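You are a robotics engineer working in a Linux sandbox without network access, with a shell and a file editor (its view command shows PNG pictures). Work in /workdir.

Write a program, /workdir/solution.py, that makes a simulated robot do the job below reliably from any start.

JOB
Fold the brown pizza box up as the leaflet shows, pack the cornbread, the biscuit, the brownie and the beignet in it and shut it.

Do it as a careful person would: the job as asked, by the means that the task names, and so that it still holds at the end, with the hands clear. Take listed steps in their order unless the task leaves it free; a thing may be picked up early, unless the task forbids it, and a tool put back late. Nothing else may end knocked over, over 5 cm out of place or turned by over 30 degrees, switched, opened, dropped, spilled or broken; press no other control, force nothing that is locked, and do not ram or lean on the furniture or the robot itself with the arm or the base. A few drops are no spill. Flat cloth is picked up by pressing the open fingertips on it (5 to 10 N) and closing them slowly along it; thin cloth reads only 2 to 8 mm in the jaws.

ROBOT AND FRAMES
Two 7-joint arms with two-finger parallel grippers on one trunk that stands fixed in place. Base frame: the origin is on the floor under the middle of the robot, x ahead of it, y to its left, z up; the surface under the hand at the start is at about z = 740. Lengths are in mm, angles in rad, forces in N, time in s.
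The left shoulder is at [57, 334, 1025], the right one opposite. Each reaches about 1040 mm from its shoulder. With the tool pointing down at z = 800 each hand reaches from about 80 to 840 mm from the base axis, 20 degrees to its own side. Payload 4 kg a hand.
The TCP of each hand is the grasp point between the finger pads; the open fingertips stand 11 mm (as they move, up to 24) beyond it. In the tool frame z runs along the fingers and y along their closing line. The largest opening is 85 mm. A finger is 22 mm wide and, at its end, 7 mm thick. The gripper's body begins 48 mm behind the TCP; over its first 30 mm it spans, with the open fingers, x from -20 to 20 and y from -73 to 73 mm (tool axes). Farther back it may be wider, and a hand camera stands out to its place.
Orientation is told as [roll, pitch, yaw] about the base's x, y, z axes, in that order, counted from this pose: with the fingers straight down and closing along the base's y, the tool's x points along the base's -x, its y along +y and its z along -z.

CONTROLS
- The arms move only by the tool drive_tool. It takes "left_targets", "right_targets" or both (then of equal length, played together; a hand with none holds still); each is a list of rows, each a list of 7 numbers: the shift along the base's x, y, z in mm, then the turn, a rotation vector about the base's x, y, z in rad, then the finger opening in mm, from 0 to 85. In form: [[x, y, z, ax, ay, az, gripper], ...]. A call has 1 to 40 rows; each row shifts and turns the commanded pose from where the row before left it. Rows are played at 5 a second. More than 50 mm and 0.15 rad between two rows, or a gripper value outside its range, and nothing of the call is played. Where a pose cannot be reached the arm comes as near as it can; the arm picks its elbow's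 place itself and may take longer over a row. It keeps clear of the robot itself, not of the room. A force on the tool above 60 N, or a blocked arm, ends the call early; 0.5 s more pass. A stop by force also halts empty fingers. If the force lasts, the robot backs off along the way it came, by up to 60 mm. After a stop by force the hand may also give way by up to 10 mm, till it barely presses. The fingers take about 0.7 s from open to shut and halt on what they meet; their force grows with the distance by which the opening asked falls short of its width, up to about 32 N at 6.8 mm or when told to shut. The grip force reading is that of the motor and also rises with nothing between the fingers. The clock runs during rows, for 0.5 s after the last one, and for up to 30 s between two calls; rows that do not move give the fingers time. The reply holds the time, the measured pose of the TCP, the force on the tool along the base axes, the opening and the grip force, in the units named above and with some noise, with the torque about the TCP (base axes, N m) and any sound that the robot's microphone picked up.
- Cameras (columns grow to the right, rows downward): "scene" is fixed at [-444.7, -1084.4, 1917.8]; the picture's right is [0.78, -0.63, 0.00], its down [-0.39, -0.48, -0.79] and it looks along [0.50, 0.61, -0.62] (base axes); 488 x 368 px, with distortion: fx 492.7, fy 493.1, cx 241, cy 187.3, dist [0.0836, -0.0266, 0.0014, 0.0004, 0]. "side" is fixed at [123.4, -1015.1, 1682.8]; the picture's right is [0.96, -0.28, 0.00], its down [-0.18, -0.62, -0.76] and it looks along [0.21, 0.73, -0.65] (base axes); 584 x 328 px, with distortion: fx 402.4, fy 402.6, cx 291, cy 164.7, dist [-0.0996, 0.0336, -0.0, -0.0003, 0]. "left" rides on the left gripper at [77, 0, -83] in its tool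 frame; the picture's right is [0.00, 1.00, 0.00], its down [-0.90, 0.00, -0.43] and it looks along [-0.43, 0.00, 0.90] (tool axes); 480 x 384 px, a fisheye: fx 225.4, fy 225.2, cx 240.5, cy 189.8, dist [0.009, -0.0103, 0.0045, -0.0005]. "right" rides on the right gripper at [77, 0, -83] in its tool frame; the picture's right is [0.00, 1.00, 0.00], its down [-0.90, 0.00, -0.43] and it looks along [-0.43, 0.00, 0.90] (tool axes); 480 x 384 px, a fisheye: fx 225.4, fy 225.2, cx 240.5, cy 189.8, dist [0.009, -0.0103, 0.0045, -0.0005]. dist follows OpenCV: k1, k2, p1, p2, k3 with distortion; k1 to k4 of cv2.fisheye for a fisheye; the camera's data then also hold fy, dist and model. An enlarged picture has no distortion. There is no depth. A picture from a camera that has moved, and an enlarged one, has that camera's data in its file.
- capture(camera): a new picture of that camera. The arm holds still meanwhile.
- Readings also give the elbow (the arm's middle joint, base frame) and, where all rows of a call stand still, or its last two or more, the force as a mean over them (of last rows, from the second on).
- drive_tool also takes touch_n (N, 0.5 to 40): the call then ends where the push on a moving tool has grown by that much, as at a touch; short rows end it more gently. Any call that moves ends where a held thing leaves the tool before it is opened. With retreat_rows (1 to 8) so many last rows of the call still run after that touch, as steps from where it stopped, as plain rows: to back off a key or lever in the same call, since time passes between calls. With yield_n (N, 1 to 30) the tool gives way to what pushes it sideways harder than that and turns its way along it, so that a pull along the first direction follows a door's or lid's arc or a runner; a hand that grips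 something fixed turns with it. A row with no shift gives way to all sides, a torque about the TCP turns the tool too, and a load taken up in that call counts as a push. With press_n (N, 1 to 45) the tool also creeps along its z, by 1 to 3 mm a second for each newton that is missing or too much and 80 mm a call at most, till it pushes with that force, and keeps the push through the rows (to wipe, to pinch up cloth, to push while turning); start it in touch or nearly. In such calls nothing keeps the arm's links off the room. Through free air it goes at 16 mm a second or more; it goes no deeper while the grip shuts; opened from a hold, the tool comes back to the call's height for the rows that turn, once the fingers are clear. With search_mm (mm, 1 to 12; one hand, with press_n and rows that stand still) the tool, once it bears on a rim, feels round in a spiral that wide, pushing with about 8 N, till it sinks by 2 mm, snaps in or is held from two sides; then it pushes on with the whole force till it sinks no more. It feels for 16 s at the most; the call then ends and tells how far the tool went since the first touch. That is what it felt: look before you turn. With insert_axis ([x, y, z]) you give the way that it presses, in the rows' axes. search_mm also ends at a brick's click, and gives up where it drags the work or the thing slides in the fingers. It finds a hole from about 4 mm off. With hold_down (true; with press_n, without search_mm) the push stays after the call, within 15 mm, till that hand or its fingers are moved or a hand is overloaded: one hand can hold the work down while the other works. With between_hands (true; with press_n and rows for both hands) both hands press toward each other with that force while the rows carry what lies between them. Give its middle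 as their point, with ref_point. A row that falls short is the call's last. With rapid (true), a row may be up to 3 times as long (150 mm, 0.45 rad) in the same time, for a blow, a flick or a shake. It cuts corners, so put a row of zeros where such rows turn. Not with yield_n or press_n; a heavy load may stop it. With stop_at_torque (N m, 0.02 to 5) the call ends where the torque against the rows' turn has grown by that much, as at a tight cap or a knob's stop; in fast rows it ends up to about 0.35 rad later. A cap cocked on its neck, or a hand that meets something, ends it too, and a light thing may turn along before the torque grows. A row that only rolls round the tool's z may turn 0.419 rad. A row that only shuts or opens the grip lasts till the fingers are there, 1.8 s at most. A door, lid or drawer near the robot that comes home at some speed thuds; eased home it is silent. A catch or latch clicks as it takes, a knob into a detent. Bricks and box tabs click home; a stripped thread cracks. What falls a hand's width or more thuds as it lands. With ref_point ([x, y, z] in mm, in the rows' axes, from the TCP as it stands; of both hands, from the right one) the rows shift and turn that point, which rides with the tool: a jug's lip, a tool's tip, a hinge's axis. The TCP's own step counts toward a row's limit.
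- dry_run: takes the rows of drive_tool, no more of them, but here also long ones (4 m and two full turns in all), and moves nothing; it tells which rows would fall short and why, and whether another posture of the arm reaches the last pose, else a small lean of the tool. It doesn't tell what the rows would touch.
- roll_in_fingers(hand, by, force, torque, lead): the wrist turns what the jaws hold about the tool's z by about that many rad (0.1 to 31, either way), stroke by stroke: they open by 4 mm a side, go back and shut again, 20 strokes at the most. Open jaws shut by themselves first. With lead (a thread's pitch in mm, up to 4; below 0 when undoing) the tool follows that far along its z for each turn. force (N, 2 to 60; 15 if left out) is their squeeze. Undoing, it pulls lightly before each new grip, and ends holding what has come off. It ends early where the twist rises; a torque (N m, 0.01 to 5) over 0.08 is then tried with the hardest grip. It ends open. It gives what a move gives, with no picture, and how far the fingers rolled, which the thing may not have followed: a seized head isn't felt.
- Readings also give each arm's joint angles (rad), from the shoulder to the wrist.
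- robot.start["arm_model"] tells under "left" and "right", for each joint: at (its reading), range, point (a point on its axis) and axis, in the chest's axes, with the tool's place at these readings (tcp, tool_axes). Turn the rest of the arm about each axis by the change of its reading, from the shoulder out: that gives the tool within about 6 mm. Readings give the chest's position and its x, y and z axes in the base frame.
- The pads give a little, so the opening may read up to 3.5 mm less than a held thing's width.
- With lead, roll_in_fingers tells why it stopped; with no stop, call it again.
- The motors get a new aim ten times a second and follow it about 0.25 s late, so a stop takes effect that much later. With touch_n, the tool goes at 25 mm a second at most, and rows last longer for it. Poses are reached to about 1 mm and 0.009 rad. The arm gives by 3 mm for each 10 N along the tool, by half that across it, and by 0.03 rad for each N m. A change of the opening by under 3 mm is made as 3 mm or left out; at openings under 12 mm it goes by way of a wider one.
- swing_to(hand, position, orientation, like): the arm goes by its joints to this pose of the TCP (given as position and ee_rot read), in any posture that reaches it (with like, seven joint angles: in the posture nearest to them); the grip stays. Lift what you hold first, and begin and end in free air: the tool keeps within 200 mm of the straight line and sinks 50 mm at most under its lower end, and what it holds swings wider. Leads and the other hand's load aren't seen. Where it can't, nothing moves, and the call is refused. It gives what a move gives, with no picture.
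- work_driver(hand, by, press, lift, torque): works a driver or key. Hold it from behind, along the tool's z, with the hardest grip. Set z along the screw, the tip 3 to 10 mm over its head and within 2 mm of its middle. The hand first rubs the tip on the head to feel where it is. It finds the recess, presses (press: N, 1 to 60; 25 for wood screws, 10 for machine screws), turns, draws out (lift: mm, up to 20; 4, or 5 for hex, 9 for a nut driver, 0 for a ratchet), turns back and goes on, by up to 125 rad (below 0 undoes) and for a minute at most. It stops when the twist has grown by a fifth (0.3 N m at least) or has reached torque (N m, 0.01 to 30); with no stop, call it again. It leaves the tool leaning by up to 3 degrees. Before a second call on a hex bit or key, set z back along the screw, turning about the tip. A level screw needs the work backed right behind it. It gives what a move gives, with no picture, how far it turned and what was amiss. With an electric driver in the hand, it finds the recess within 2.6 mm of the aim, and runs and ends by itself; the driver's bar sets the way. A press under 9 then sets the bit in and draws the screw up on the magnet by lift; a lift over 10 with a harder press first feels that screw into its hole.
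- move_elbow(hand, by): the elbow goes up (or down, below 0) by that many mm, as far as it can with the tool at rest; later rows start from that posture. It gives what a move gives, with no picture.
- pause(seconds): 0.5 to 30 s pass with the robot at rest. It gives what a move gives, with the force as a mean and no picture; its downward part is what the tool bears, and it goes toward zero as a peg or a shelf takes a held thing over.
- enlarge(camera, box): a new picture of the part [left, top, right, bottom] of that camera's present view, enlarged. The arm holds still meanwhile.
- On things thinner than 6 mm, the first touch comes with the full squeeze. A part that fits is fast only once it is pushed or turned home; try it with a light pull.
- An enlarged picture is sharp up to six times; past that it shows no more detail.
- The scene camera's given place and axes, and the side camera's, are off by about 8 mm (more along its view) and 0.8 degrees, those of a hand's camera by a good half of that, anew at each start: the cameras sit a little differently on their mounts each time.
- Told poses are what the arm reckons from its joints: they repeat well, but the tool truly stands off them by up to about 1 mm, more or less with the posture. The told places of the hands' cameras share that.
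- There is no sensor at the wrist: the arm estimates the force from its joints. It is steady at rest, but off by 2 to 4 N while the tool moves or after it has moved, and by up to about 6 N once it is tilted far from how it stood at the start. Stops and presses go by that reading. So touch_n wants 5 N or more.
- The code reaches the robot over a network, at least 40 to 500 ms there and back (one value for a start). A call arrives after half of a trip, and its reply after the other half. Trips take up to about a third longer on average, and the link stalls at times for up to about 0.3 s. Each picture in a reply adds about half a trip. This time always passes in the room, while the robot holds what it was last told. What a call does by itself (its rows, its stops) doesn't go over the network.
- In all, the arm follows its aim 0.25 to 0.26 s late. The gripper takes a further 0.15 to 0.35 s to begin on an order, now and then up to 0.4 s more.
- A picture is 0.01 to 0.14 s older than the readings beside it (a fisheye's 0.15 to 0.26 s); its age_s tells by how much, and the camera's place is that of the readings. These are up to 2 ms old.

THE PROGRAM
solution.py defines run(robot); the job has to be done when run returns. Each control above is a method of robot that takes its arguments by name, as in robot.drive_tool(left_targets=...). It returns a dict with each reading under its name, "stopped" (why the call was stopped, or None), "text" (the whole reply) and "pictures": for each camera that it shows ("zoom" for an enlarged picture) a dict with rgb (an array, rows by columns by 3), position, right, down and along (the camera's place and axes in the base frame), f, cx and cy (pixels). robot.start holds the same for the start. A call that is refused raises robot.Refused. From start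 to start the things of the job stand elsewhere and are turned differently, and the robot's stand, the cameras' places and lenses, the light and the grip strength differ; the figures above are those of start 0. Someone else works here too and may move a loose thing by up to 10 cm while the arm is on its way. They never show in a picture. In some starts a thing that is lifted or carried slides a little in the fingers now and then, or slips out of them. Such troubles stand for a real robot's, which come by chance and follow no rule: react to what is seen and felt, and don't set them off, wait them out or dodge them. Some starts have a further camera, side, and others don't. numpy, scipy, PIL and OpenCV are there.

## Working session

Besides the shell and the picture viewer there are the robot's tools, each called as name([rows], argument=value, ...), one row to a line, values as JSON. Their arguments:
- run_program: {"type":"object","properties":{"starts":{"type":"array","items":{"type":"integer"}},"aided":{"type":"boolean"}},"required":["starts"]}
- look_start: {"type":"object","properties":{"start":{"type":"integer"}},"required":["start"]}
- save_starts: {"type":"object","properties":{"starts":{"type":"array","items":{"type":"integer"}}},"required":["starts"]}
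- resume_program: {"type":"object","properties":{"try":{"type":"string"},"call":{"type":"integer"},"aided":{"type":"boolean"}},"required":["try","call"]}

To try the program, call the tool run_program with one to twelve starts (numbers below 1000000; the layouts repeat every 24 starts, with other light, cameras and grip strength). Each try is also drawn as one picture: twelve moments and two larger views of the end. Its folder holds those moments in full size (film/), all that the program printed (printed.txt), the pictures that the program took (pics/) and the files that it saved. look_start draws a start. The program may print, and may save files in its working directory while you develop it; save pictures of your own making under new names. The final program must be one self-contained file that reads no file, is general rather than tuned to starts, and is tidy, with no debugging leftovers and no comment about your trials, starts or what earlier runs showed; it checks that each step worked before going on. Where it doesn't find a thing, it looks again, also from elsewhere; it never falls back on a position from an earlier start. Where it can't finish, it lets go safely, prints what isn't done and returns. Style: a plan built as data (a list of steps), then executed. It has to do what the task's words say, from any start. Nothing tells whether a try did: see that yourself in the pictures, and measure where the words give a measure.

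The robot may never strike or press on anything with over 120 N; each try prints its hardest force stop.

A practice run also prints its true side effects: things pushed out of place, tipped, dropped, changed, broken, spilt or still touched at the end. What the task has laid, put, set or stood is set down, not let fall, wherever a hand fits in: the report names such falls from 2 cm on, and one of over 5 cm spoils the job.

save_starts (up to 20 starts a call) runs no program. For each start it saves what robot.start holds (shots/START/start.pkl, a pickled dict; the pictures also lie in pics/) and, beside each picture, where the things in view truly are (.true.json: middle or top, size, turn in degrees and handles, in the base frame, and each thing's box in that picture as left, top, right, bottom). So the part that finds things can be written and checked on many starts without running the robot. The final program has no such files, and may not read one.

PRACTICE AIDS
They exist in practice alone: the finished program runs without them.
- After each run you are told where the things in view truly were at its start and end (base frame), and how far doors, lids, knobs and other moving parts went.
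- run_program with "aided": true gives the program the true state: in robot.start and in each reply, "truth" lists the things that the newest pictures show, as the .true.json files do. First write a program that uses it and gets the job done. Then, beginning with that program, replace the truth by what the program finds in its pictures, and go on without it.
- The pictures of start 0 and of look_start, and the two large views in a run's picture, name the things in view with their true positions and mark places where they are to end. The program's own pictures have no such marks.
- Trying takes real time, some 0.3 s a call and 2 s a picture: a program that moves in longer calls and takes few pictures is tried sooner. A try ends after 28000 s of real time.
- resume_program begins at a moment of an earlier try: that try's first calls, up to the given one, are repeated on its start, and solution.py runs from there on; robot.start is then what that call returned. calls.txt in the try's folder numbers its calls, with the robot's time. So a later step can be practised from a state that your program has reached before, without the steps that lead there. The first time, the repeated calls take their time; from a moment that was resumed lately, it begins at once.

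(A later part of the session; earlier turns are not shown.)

```bash
cd /workdir/work; cat s_skills.py s_plan.py
```

```text
# ---------------------------------------------------------------- handling the card

def watch(job, unsure=()):
    """Raise both hands over the box and look at all of it."""
    arms, box = job.arms, job.box

    def above(hand, v, lean):
        return box.tip((0, v, 175), holder_axes(box, hand, (0, v, 175), lean))

    arms.travel(**{hand: arms.raised(hand, 130) for hand in HANDS})
    for _ in range(3):
        lid_is_up = box.angles["back wall"] > 12
        arms.travel(left=above("left", 20 if job.locked else 45, 4),
                    right=box.tip((0, -330, 270), tool(180, 0, -15)) if lid_is_up else above("right", -200, 4))
        if job.look(unsure) < 30:
            return
    raise Trouble("the box does not stay in place")


def hover(job, stance):
    """Go to the poses that stance() gives and make sure that the box is still under them."""
    job.arms.travel(**stance())
    if job.look() > 12:
        raise Trouble("the box has been moved")


def drag(job, goal):
    """Slide the box toward a place with a fingertip near each of its ends."""
    arms, box = job.arms, job.box

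    def pick(choices, deepest):
        return next((v for v in choices if 25 < box.world((0, v, 0))[0] - job.table_edge < deepest), choices[-1])

    spots = {"left": pick((30, -20) if box.angles["near front ear"] > 30 else (125, 60, 0), 250),
             "right": pick((-270, -230, -190), 320)}

    def route():
        stretch = max(np.linalg.norm(Frame(*goal).world((0, v, 0)) - box.world((0, v, 0))) for v in spots.values())
        way = (goal - box.place) * min(stretch + 4, 130) / stretch
        return [Frame(*(box.place + way * t)) for t in np.linspace(0, 1, 7)]

    axes = {hand: Frame().reachable(hand, [frame.world((0, v, -TABLE)) for frame in route()],
                                    tool(WORK_YAW[hand], 0, 5 * SIDE[hand])) for hand, v in spots.items()}

    def fingers(frame, height):
        return {hand: frame.tip((0, v, height), frame.axes.T @ axes[hand]) for hand, v in spots.items()}

    hover(job, lambda: fingers(box, 110))
    arms.travel(25, **fingers(box, 17))
    shifts = {hand: [frame.world((0, v, 0)) - box.world((0, v, 0)) for frame in route()[1:]] for hand, v in spots.items()}
    ways = {hand: np.linalg.norm(shifts[hand][-1]) for hand in HANDS}
    arms.press({hand: 8 + 10 * ways[hand] / max(ways.values()) for hand in HANDS})  # the pivot bears less
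    arms.follow(8, **{hand: [arms.shifted(hand, shift) for shift in shifts[hand]] for hand in HANDS})
    box.place = route()[-1].place
    watch(job)


Station = namedtuple("Station", "inset clearance most_y least_x", defaults=[0])


def square_up(job, station):
    """Bring the box square to the table, `inset` in from its edge and clear of other things."""
    goal = np.array([max(job.table_edge + station.inset, station.least_x),
                     min(job.free_until - station.clearance, station.most_y), 0])
    for _ in range(8):
        if np.all(np.abs(job.box.place - goal) < (8, 15, 3)):
            return
        drag(job, goal)
    raise Trouble("the box does not slide into place")


def holder_axes(box, hand, point, lean):
    return box.reachable(hand, [point], tool(WORK_YAW[hand], 0, lean * SIDE[hand]))


def lift_edge(job, hand, finger, outward, length, angle):
    """Push a fingertip against a flat panel's edge and lift it by friction, so that it stays ajar.

    finger(out, height) is the pose with the fingertip this far out from the hinge."""
    arms, outward = job.arms, job.box.axes @ outward
    arms.follow(3, **{OTHER[hand]: arms.shifted(OTHER[hand], 3.5 * outward)})
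    for overlap in (13, 14, 15, 16):
        arms.follow(5, **{hand: finger(length + 7, -4.5)})
        idle = arms.force(hand)
        arms.follow(3, **{hand: finger(length - overlap, -4.5)})
        arms.follow(5, **{hand: [finger(length * cos(a) - overlap * cos(a / 2), (length - 0.3 * overlap) * sin(a))
                                 for a in range(0, angle + 1, 5)]})
        bears = (arms.force(hand) - idle) @ outward > 4
        arms.follow(12, **{hand: [finger(length + 10, length * sin(angle)), finger(length + 12, 9)]})
        if bears:
            return


Crease = namedtuple("Crease", "hand yaw hinge length holder peak hold lean late_lean")
CREASES = {
    "far wall": Crease("right", 90, (86.5, -10), 54.5, (-20, 10), 153, 8, 0, 18),
    "near wall": Crease("left", 270, (-86.5, 10), 54.5, (20, -10), 155, 8, 0, 18),
    "near wing": Crease("left", 270, (-82.4, -222), 45.6, (20, -245), 159, 8, 10, 18),
    "far wing": Crease("right", 90, (82.4, -250), 45.6, (-20, -230), 155, 8, 0, 18),
    "flap": Crease("right", 180, (0, -320), 45.5, (0, -215), 125, 0, 0, 0),
}


def crease(job, name, attempt=0):
    """Fold a panel up from the table and overbend it, so that it springs back to upright."""
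    arms, box, spec = job.arms, job.box, CREASES[name]
    hand, holder, length = spec.hand, OTHER[spec.hand], spec.length
    hinge, outward = np.array([*spec.hinge, 0]), np.array([*PANELS[name].outward, 0])
    upright = tool(spec.yaw)
    pad_back = (0, -7 * np.sign(upright[:, 1] @ outward), 0)

    def leaned(lean):
        return turn(np.cross(Z, outward), 2) @ tool(spec.yaw, 0, lean * SIDE[hand])

    least = next((lean for lean in range(spec.lean, 34, 2) if np.linalg.norm(
        box.to_wrist(hand, hinge + outward * length / 2, leaned(lean))) < FULL_STRETCH), 34)

    def finger(out, height, late=0):
        lean = least + late * max(spec.late_lean - least, 0)
        return box.tip(hinge + outward * out + Z * (height + 8.5 * sin(lean)), leaned(lean), 0, pad_back)

    def against(angle):
        radius, gap = length - 12, np.interp(angle, [90, 130], [7, 1.5])
        return finger(radius * cos(angle) + gap * sin(angle), radius * sin(angle) - gap * cos(angle),
                      np.interp(angle, [90, 120], [0.5, 1]))

    def hold(height):
        return box.tip((*spec.holder, height), holder_axes(box, holder, (*spec.holder, 0), 24))

    hover(job, lambda: {hand: finger(length + 8, 100), holder: hold(100)})
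    arms.travel(25, **{hand: finger(length + 8, 12), holder: hold(18)})
    arms.press({holder: 35})
    is_creased = box.angles[name] > 60
    if not is_creased:
        lift_edge(job, hand, finger, outward, length, 50)
    scale = length / 54.5
    arms.follow(6, **{hand: [finger(length + 11, 0), finger(length - 7, 0), finger(length - 11, 10 * scale),
                             finger(length - 17 * scale, 20 * scale), finger(25.5 * scale, 31 * scale, 0.2),
                             finger(13.5, length - 15.5, 0.4), against(90)]})
    peak = spec.peak + 4 * attempt * is_creased
    arms.follow(10, **{hand: [against(a) for a in np.linspace(95, peak, 7)]})
    if spec.hold:
        arms.wait(spec.hold)
    arms.follow(15, **{hand: [against(a) for a in np.linspace(peak, 90, 5)]
                       + [finger(length - 12, length - 10, 1), finger(length - 12, 100, 1)]})
    arms.travel(**{holder: arms.raised(holder, 100)})
    box.angles[name] = 0.56 * peak
    watch(job, [name])


EARS = {end: (f"far {end} ear", f"near {end} ear") for end in ("back", "front")}
EAR_FOLDED = 60


def fold_ears(job, end, attempt=0):
    """Sweep the two ears at one end of the side walls in over the floor."""
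    arms, box = job.arms, job.box
    e = 1 if end == "front" else -1
    hand = "left" if end == "front" else "right"
    holder = OTHER[hand]

    def finger(s, angle, height=22):
        axes = box.reachable(hand, [(125 * s, 135 * e, 22), (40 * s, 60 * e, 22)], tool(WORK_YAW[hand], 0, 8 * e))
        along, normal = np.array([-sin(angle), cos(angle)]), np.array([cos(angle), sin(angle)])
        thickness = max(np.abs(normal) @ (7, 11), np.abs(normal) @ (13.5, 7.5)) + CARD / 2
        u, v = np.array([86.5, 88.3]) + 45 * along + thickness * normal
        return box.tip((u * s, v * e, height), axes)

    def brace(s, height):
        """On the floor, with the knuckle where it keeps the wall from tipping in: there the ear would jam."""
        axes = holder_axes(box, holder, (53 * s, -44 * e, 0), 18)
        return box.tip((53 * s + 52 * axes[0, 2], -44 * e, height), axes)

    for s, name in zip((1, -1), EARS[end]):
        if box.angles[name] > EAR_FOLDED:
            continue
        hover(job, lambda: {hand: finger(s, -35, 110), holder: brace(s, 110)})
        arms.travel(25, **{hand: finger(s, -35), holder: brace(s, 18)})
        arms.press({holder: 28})
        arms.follow(10, **{hand: [finger(s, a) for a in range(-30, 146, 5)]})
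        arms.wait(8)
        arms.follow(15, **{hand: [finger(s, a) for a in range(145, 54, -15)] + [finger(s, 55, 110)]})
        arms.travel(**{holder: arms.raised(holder, 110)})
        box.angles[name] = 83
    watch(job, EARS[end])


FRONT = ("front wall", "wall top", "inner wall")
LOCKED = dict.fromkeys([*FRONT, "near wall", "far wall", "near front ear", "far front ear"], 90)


def roll_front(job, attempt=0):
    """Raise the front wall, roll the inner wall over the ears and press its tabs home."""
    arms, box = job.arms, job.box
    press_spot = (-68, 84, 55)
    tilt = next((t for t in range(0, 24, 2) if np.linalg.norm(
        box.to_wrist("right", press_spot, tool(90, t - 12, -30))) > REACH[0]), 24)

    def pusher(v, height, opening=0, lean=2):
        return box.tip((0, v, height), tool(180, 0, lean), opening, (0, opening / 2 + 7, 0))

    def swing(radius, angle, dv=0, dz=0, opening=0, lean=2):
        return pusher(91.5 + radius * cos(angle) + dv, radius * sin(angle) + dz, opening, lean)

    def jaws(v, height, opening, lean=0):
        return box.tip((0, v, height), tool(180, 0, lean), opening, (0, -opening / 2, 0))

    def hold(height):
        return box.tip((0, -30, height), holder_axes(box, "right", (0, -30, 0), 15))

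    hover(job, lambda: dict(left=pusher(215, 100), right=hold(100)))
    arms.travel(25, left=pusher(214, 12), right=hold(18))
    arms.press({"right": 35})
    lift_edge(job, "left", lambda out, height: pusher(151.5 + out, height), Y, 55.5, 60)
    arms.follow(6, left=[pusher(208, 8), pusher(198, 18), swing(104, 26, 6, -17), swing(104, 35, 6, -17)])
    arms.follow(8, left=[swing(104, a, 5, -16) for a in (45, 55, 62)])
    arms.follow(8, left=[swing(91, 70, 3, 0, 20, 6), swing(91, 85, 2, 0, 38, 12),
                         swing(91, 97, 0, 0, 38, 16), swing(91, 108, 0, 0, 38, 20)])
    arms.follow(6, left=[jaws(98, 62, 38, 20), jaws(94, 52, 38, 20), jaws(94, 42, 38, 20)])
    for height, opening, lean in ((32, 38, 12), (26, 36, 6), (22, 30, 0), (19, 22, 0), (17, 14, 0)):
        arms.follow(6, 1, left=jaws(94, height, opening, lean))
    arms.set_opening("left", 5)
    arms.follow(2, left=box.tip((0, 88, 12), tool(180, tilt), 5))

    def presser(height):
        return box.tip((*press_spot[:2], height), tool(90, tilt - 12, -30), 0, (6, 0, 0))

    arms.travel(right=arms.raised("right", 70))
    arms.follow(right=presser(88))
    arms.travel(15, right=presser(76))
    arms.press({"right": 40})
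    arms.wait(8)
    arms.travel(right=[presser(88), hold(130)])
    arms.let_go("left", 45)
    box.angles.update(LOCKED)
    watch(job, FRONT)
    job.locked = arms.clicks >= 2 and all(abs(box.angles[name] - 90) < 20 for name in FRONT)
    if job.locked:
        box.angles.update(LOCKED)


def raise_back(job, attempt=0):
    """Swing the lid up by its flap, so that the back wall is creased against the ears."""
    arms, box = job.arms, job.box

    def grip(angle, opening, out=0):
        lean = min(box.angles["flap"] - 90 + angle, 25)
        radius = 228.5 + 2 * min(angle / 20, 1)
        return box.tip((0, -91.5 - radius * cos(angle) + (16 + out) * sin(lean),
                        1.5 + radius * sin(angle) + (16 + out) * cos(lean)), tool(180, 0, lean), opening)

    def hold(height):
        return box.tip((0, 20, height), holder_axes(box, "left", (0, 20, 0), 24))

    start = max(box.angles["back wall"], 0)
    hover(job, lambda: dict(left=hold(100), right=grip(start, 30, 80)))
    arms.travel(25, left=hold(18), right=grip(start, 30, 40))
    arms.press({"left": 28}, right=grip(start, 30))
    arms.follow(still=4, right=grip(start, 0))
    arms.follow(20, right=[grip(a, 0) for a in np.linspace(start + 5, 92, 18)])
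    arms.wait(8)
    arms.follow(20, right=[grip(a, 0) for a in np.linspace(87, 52, 8)])
    arms.follow(still=3, right=grip(52, 30))
    arms.adopt("right")
    arms.travel(right=grip(52, 30, 60), left=arms.raised("left", 100))
    box.angles.update({"back wall": 35, "flap": 56})
    watch(job, ["back wall"])


LID = ("back wall", "lid", "flap", "near wing", "far wing")


def shut_lid(job, attempt=0):
    """Bring the lid over with one open hand while the other tucks the flap in."""
    arms, box = job.arms, job.box

    def closer(angle, radius, opening, lean, out=0):
        """The front finger on the lid, which has swung this far; the other behind the back wall."""
        along, outside = np.array([-cos(angle), sin(angle)]), np.array([-sin(angle), -cos(angle)])
        root = np.array([-91.5, 1.5]) + 55 * (along if angle <= 90 else np.array([0, 1]))
        face = np.clip(-4 * outside @ (cos(lean), -sin(lean)), -1, 1)
        return box.tip((0, *(root + radius * along + (1.5 + out) * outside)), tool(180, 0, lean), opening,
                       (0, -(opening / 2 + 3.5 + 3.5 * face), 0))

    def rising(angle):
        return closer(angle, 135 - 0.9 * (angle - 50), max(angle - 60, 0), -60 + 0.55 * (angle - 50))

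    def falling(angle):
        return closer(angle, np.interp(angle, [90, 150, 186], [99, 76, 74]), np.interp(angle, [90, 130], [30, 85]),
                      np.interp(angle, [90, 140], [-38, -30]))

    def tucker(v, height, lean):
        return box.tip((0, v, height), tool(270, 0, lean), 0, (-11, 0, 0))

    def hold(height):
        return box.tip((0, 80, height), tool(270, 0, 38))

    hover(job, lambda: dict(left=hold(120), right=box.tip((0, -330, 260), tool(180, 0, -20))))
    arms.travel(left=hold(78), right=box.tip((0, -300, 110), tool(180, 0, -58)))
    arms.press({"left": 26}, right=closer(50, 135, 0, -60, 25))
    arms.follow(15, right=[rising(a) for a in range(50, 91, 5)])
    arms.follow(12, right=[falling(a) for a in range(95, 141, 5)])
    arms.travel(20, left=[hold(74), tucker(130, 72, 38), tucker(130, 78, 0)])
    arms.follow(8, right=[falling(a) for a in range(145, 161, 5)])
    arms.follow(6, left=[tucker(112, 78, 0), tucker(100, 70, 4), tucker(88, 64, 10), tucker(77, 63, 15)])
    arms.follow(3, right=[falling(168), falling(175)])
    arms.travel(15, left=[tucker(100, 66, 15), tucker(130, 100, 15)])
    arms.follow(3, right=falling(183))
    arms.wait(8)
    arms.travel(8, right=[arms.shifted("right", box.axes @ (0, -6, 10)), arms.shifted("right", box.axes @ (0, -20, 90))])
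    box.angles.update({"back wall": 89, "lid": 92, "flap": 88})
    watch(job, LID[1:])


# ---------------------------------------------------------------- handling the food

# Heights of the fingertips above the ground that a pastry lies on, and above the table.
GRIP_HEIGHT, RELEASE_HEIGHT, CARRY_HEIGHT = 10, 14, 82
Grip = namedtuple("Grip", "heading lean width")


def seek(job, name):
    """Look down where a pastry was last seen, and then along the table."""
    last = [job.foods[name].place[:2]] if name in job.foods else []
    sweep = [(job.table_edge + 140, job.box.place[1] + v) for v in (420, 280, 140, 0)]
    for x, y in last + sweep:
        point = (x, y - 30, 190)
        job.arms.travel(left=Frame().tip(point, Frame().reachable("left", [point], tool(260))))
        if name in job.look_at_food():
            return job.foods[name]
    raise Trouble(f"the {name} is not in sight")


def jaw_axes(heading, lean):
    """The left hand's axes, leaned toward its camera so that the pads stay upright."""
    return turn(Z, heading - 270) @ tool(270, 0, lean)


def choose_grip(job, food):
    """The grip that reaches both a pastry and its spot and leaves the fingers most room."""
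    box, here = job.box, Frame(*food.place[:2])
    others = [other for other in job.foods.values() if other is not food]
    faces = range(0, 360, 15 if 2 * food.kind.corner >= food.kind.size[0] else 90)
    grips = [Grip((food.place[2] + face) % 360, lean, food.kind.size[1 - face // 90 % 2])
             for face in faces for lean in range(0, 25, 2)]

    def cost(grip):
        axes, level_axes = jaw_axes(grip.heading, grip.lean), jaw_axes(grip.heading, 0)
        strain = sum(here.beyond_reach("left", (0, 0, z), axes)
                     + box.beyond_reach("left", (*food.kind.spot, z), jaw_axes(270, grip.lean)) for z in (20, 90))
        fingers = here.world(np.array([(x, y * (grip.width / 2 + 14), 0) for x in (-11, 0, 11) for y in (-1, 1)]) @ level_axes.T)
        room = min([other.distance(fingers).min() for other in others] + [3])
        if food.rest == CARD:
            room = min(room, 80 - np.abs(box.local(fingers)[:, :2]).max())
        camera_depth = here.world(axes @ (110, 0, -100))[0] - job.table_edge
        return 2 * strain + 10 * (3 - room) + grip.lean + abs(grip.heading - 245) / 8 + max(camera_depth - 260, 0)

    return min((grip for grip in grips if 113 < grip.heading < 297), key=cost)


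def is_packed(job, name):
    """Whether a pastry was last seen lying on the box's floor, clear of where the lid tucks in."""
    food = job.foods.get(name)
    return food is not None and food.distance(job.box.world(stack([ring(INNER_RIM)], [0]))).min() > 0 and food.rest == CARD


INNER_RIM = mirrored([(78, -84), (78, 76)])


def holds(arms):
    """Whether the left hand's fingers bear on something."""
    forces = []
    for _ in range(3):
        arms.wait(0.5)
        forces.append(arms.reply["left_grasp_force"])
    return np.mean(forces[1:]) > 0.6


def grasp(arms, opening):
    """Shut the left hand no further than it takes to feel a soft thing; tell the opening."""
    for opening in opening - np.arange(4):
        arms.set_opening("left", opening)
        if holds(arms):
            return opening
        arms.let_go("left", opening + 10)
    raise Trouble("the fingers have found nothing")


def still_there(job, name, tolerance):
    """A pastry as it is seen now, which has to be about where it was."""
    food = spot_food(job.views(["left"])[0], name, job.box, job.table_edge)
    if food is None or np.linalg.norm(food.origin - job.foods[name].origin) > tolerance:
        raise Trouble(f"the {name} has been moved")
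    return food


def pack(job, name, attempt=0):
    """Lift a pastry with a light grip and set it down on its spot in the box."""
    arms, box = job.arms, job.box
    food = seek(job, name)

    def jaws(frame, point, heading, opening):
        return frame.tip(point, jaw_axes(heading, grip.lean), grip.width)._replace(opening=opening)

    def over(height, opening):
        return jaws(Frame(*food.place[:2]), (0, 0, height), grip.heading, opening)

    def inside(height, opening, v=food.kind.spot[1]):
        return jaws(box, (food.kind.spot[0], v, height), 270, opening)

    def set_down(pose, rest):
        arms.travel(25, left=pose(CARRY_HEIGHT, opening))
        arms.follow(4, touch=7, left=pose(rest + RELEASE_HEIGHT + 8, opening))
        arms.follow(4, left=pose(rest + RELEASE_HEIGHT, opening))
        arms.let_go("left", grip.width + 6)
        arms.travel(20, left=pose(110, grip.width + 6))

    grip = choose_grip(job, food)
    arms.travel(left=over(135, grip.width + 12))
    food = job.foods[name] = still_there(job, name, 12)
    grip = choose_grip(job, food)
    arms.travel(25, left=over(100, grip.width + 12))
    arms.travel(25, left=over(food.rest + food.kind.size[2] + 10, grip.width + 12))
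    still_there(job, name, 9)
    arms.follow(2, touch=6, left=over(food.rest + (RELEASE_HEIGHT if food.rest == CARD else GRIP_HEIGHT), grip.width + 12))
    still_there(job, name, 12)
    opening = grasp(arms, grip.width - food.kind.squeeze)
    del job.foods[name]
    try:
        arms.travel(15, left=over(CARRY_HEIGHT, opening))
        arms.travel(25, left=inside(CARRY_HEIGHT, opening, 140))
        job.look(hands=["right"])
        set_down(inside, CARD)
    except Trouble:
        if holds(arms):
            arms.travel(15, left=arms.raised("left", CARRY_HEIGHT))
            set_down(over, food.rest)
        raise
    watch(job)
    job.look_at_food()


def repack(job, attempt=0):
    """Look into the box once more and put back whatever does not lie in it."""
    job.foods.clear()
    watch(job)
    job.look_at_food()
    for name in FOODS:
        if not is_packed(job, name):
            pack(job, name)
# ---------------------------------------------------------------- the plan

class Job:
    """What is known of the table, the box and the food, and the means to look again."""

    def __init__(self, robot):
        self.arms = Arms(robot)
        self.cameras = {hand: Camera() for hand in HANDS}
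        self.box = self.table_edge = self.free_until = None
        self.locked = False
        self.foods = {}

    def views(self, hands=HANDS):
        return [View(hand, self.cameras[hand], self.arms.robot.capture(camera=hand)["pictures"][hand],
                     self.arms.measured(hand)) for hand in hands]

    def look(self, unsure=(), hands=HANDS):
        """Find the box again and tell how far it has moved."""
        ends = [(0, 90, 0), (0, -200, 0)]
        before = self.box.world(ends)
        loose = [name for name in CREASES if unsure and not (self.locked and name in LOCKED)]
        track_box(self.box, self.views(hands), self.table_edge, loose, unsure)
        return np.linalg.norm(self.box.world(ends) - before, axis=1).max()

    def look_at_food(self, view=None):
        """Note the pastries that the left camera shows, and tell their names."""
        view = view or self.views(["left"])[0]
        seen = []
        for name in FOODS:
            food, known = spot_food(view, name, self.box, self.table_edge), self.foods.get(name)
            hidden = known and np.isnan(view.at(view.warmth, [known.world((0, 0, 35))]))[0]
            if food and not (hidden and known.distance(food.origin) > 0):
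                self.foods[name] = food
                seen.append(name)
        return seen


def survey(job, attempt=0):
    """Look over the table from several places: find the blank, the free room and the food."""
    arms, views = job.arms, []
    for hand in HANDS:
        arms.unwind(hand, 180)
        arms.untwist(hand)
    for x, y, height in ((350, -100, 300), (440, -165, 260)):
        arms.travel(**{hand: Frame().tip((x, y + 160 * SIDE[hand] - 60 * (attempt % 3), height), tool(180))
                       for hand in HANDS})
        views += job.views()
    box = find_blank(views)
    arms.travel(**{hand: box.tip((-50, v, 170), box.reachable(hand, [(-50, v, 170)], tool(180)))
                   for hand, v in (("left", 110), ("right", -210))})
    views += job.views()
    arms.travel(**{hand: box.tip((0, v, 175), holder_axes(box, hand, (0, v, 175), 4))
                   for hand, v in (("left", 45), ("right", -200))})
    views += job.views()
    calibrate(job.cameras, views, box)
    job.table_edge, job.free_until = map_table(views[:6], box)
    job.box = box
    job.look_at_food(views[0])


def recover(job, panels):
    """Let go of everything, lift the hands clear and see how the box stands now."""
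    arms = job.arms
    for hand in HANDS:
        arms.adopt(hand)
        if arms.aim[hand].opening > 0:
            arms.let_go(hand, min(arms.aim[hand].opening + 20, 85))
    arms.travel(20, **{hand: arms.raised(hand, 130) for hand in HANDS})
    if job.box:
        watch(job, panels)


Step = namedtuple("Step", "title station action arguments panels is_done")
FLAT, ROLLED = (237, -170), (122, -60)  # clearance and most_y, before and after the front wall is up
ELBOW_ROOM = 425  # the least x at which the left arm gets to the near side of the box


def folding(title, station, action, arguments, panels, least):
    return Step(title, station, action, arguments, panels,
                lambda job: all(job.box.angles[name] > least for name in panels))


PLAN = [
    Step("find the blank", None, survey, (), (), lambda job: job.box is not None),
    folding("fold the far wall up", Station(154, *FLAT), crease, ["far wall"], ["far wall"], 80),
    folding("fold the near wall up", Station(182, *FLAT, ELBOW_ROOM), crease, ["near wall"], ["near wall"], 80),
    folding("fold the back ears in", Station(179, *FLAT), fold_ears, ["back"], EARS["back"], EAR_FOLDED),
    folding("fold the front ears in", Station(179, *FLAT), fold_ears, ["front"], EARS["front"], EAR_FOLDED),
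    Step("roll the front wall and lock it", Station(179, *FLAT), roll_front, (), FRONT, lambda job: job.locked),
    folding("fold the near wing", Station(167, *ROLLED, ELBOW_ROOM), crease, ["near wing"], ["near wing"], 82),
    folding("fold the far wing", Station(167, *ROLLED), crease, ["far wing"], ["far wing"], 82),
    folding("fold the flap", Station(167, *ROLLED), crease, ["flap"], ["flap"], 45),
    folding("raise the back wall", Station(167, *ROLLED), raise_back, (), ["back wall"], 20),
    *[Step("pack the " + name, None, pack, [name], (), lambda job, name=name: is_packed(job, name)) for name in FOODS],
    Step("check the packing", None, repack, (), (), lambda job: all(is_packed(job, name) for name in FOODS)),
    folding("shut the lid", None, shut_lid, (), LID, 74),
]


def carry_out(job, step, refused):
    """Try a step until it is seen to be done; tell whether it is."""
    for attempt in range(4):
        try:
            if step.station:
                square_up(job, step.station)
            step.action(job, *step.arguments, attempt=attempt)
        except (Trouble, refused) as trouble:
            print(f"{step.title}: {trouble}")
            try:
                recover(job, step.panels)
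            except (Trouble, refused) as trouble:
                print(f"backing off: {trouble}")
                continue
        if step.is_done(job):
            return True
    return False


def run(robot):
    job = Job(robot)
    for index, step in enumerate(PLAN):
        if not carry_out(job, step, robot.Refused):
            print("Not done:", "; ".join(later.title for later in PLAN[index:]))
            return
    print("The box is folded, packed and shut.")
```

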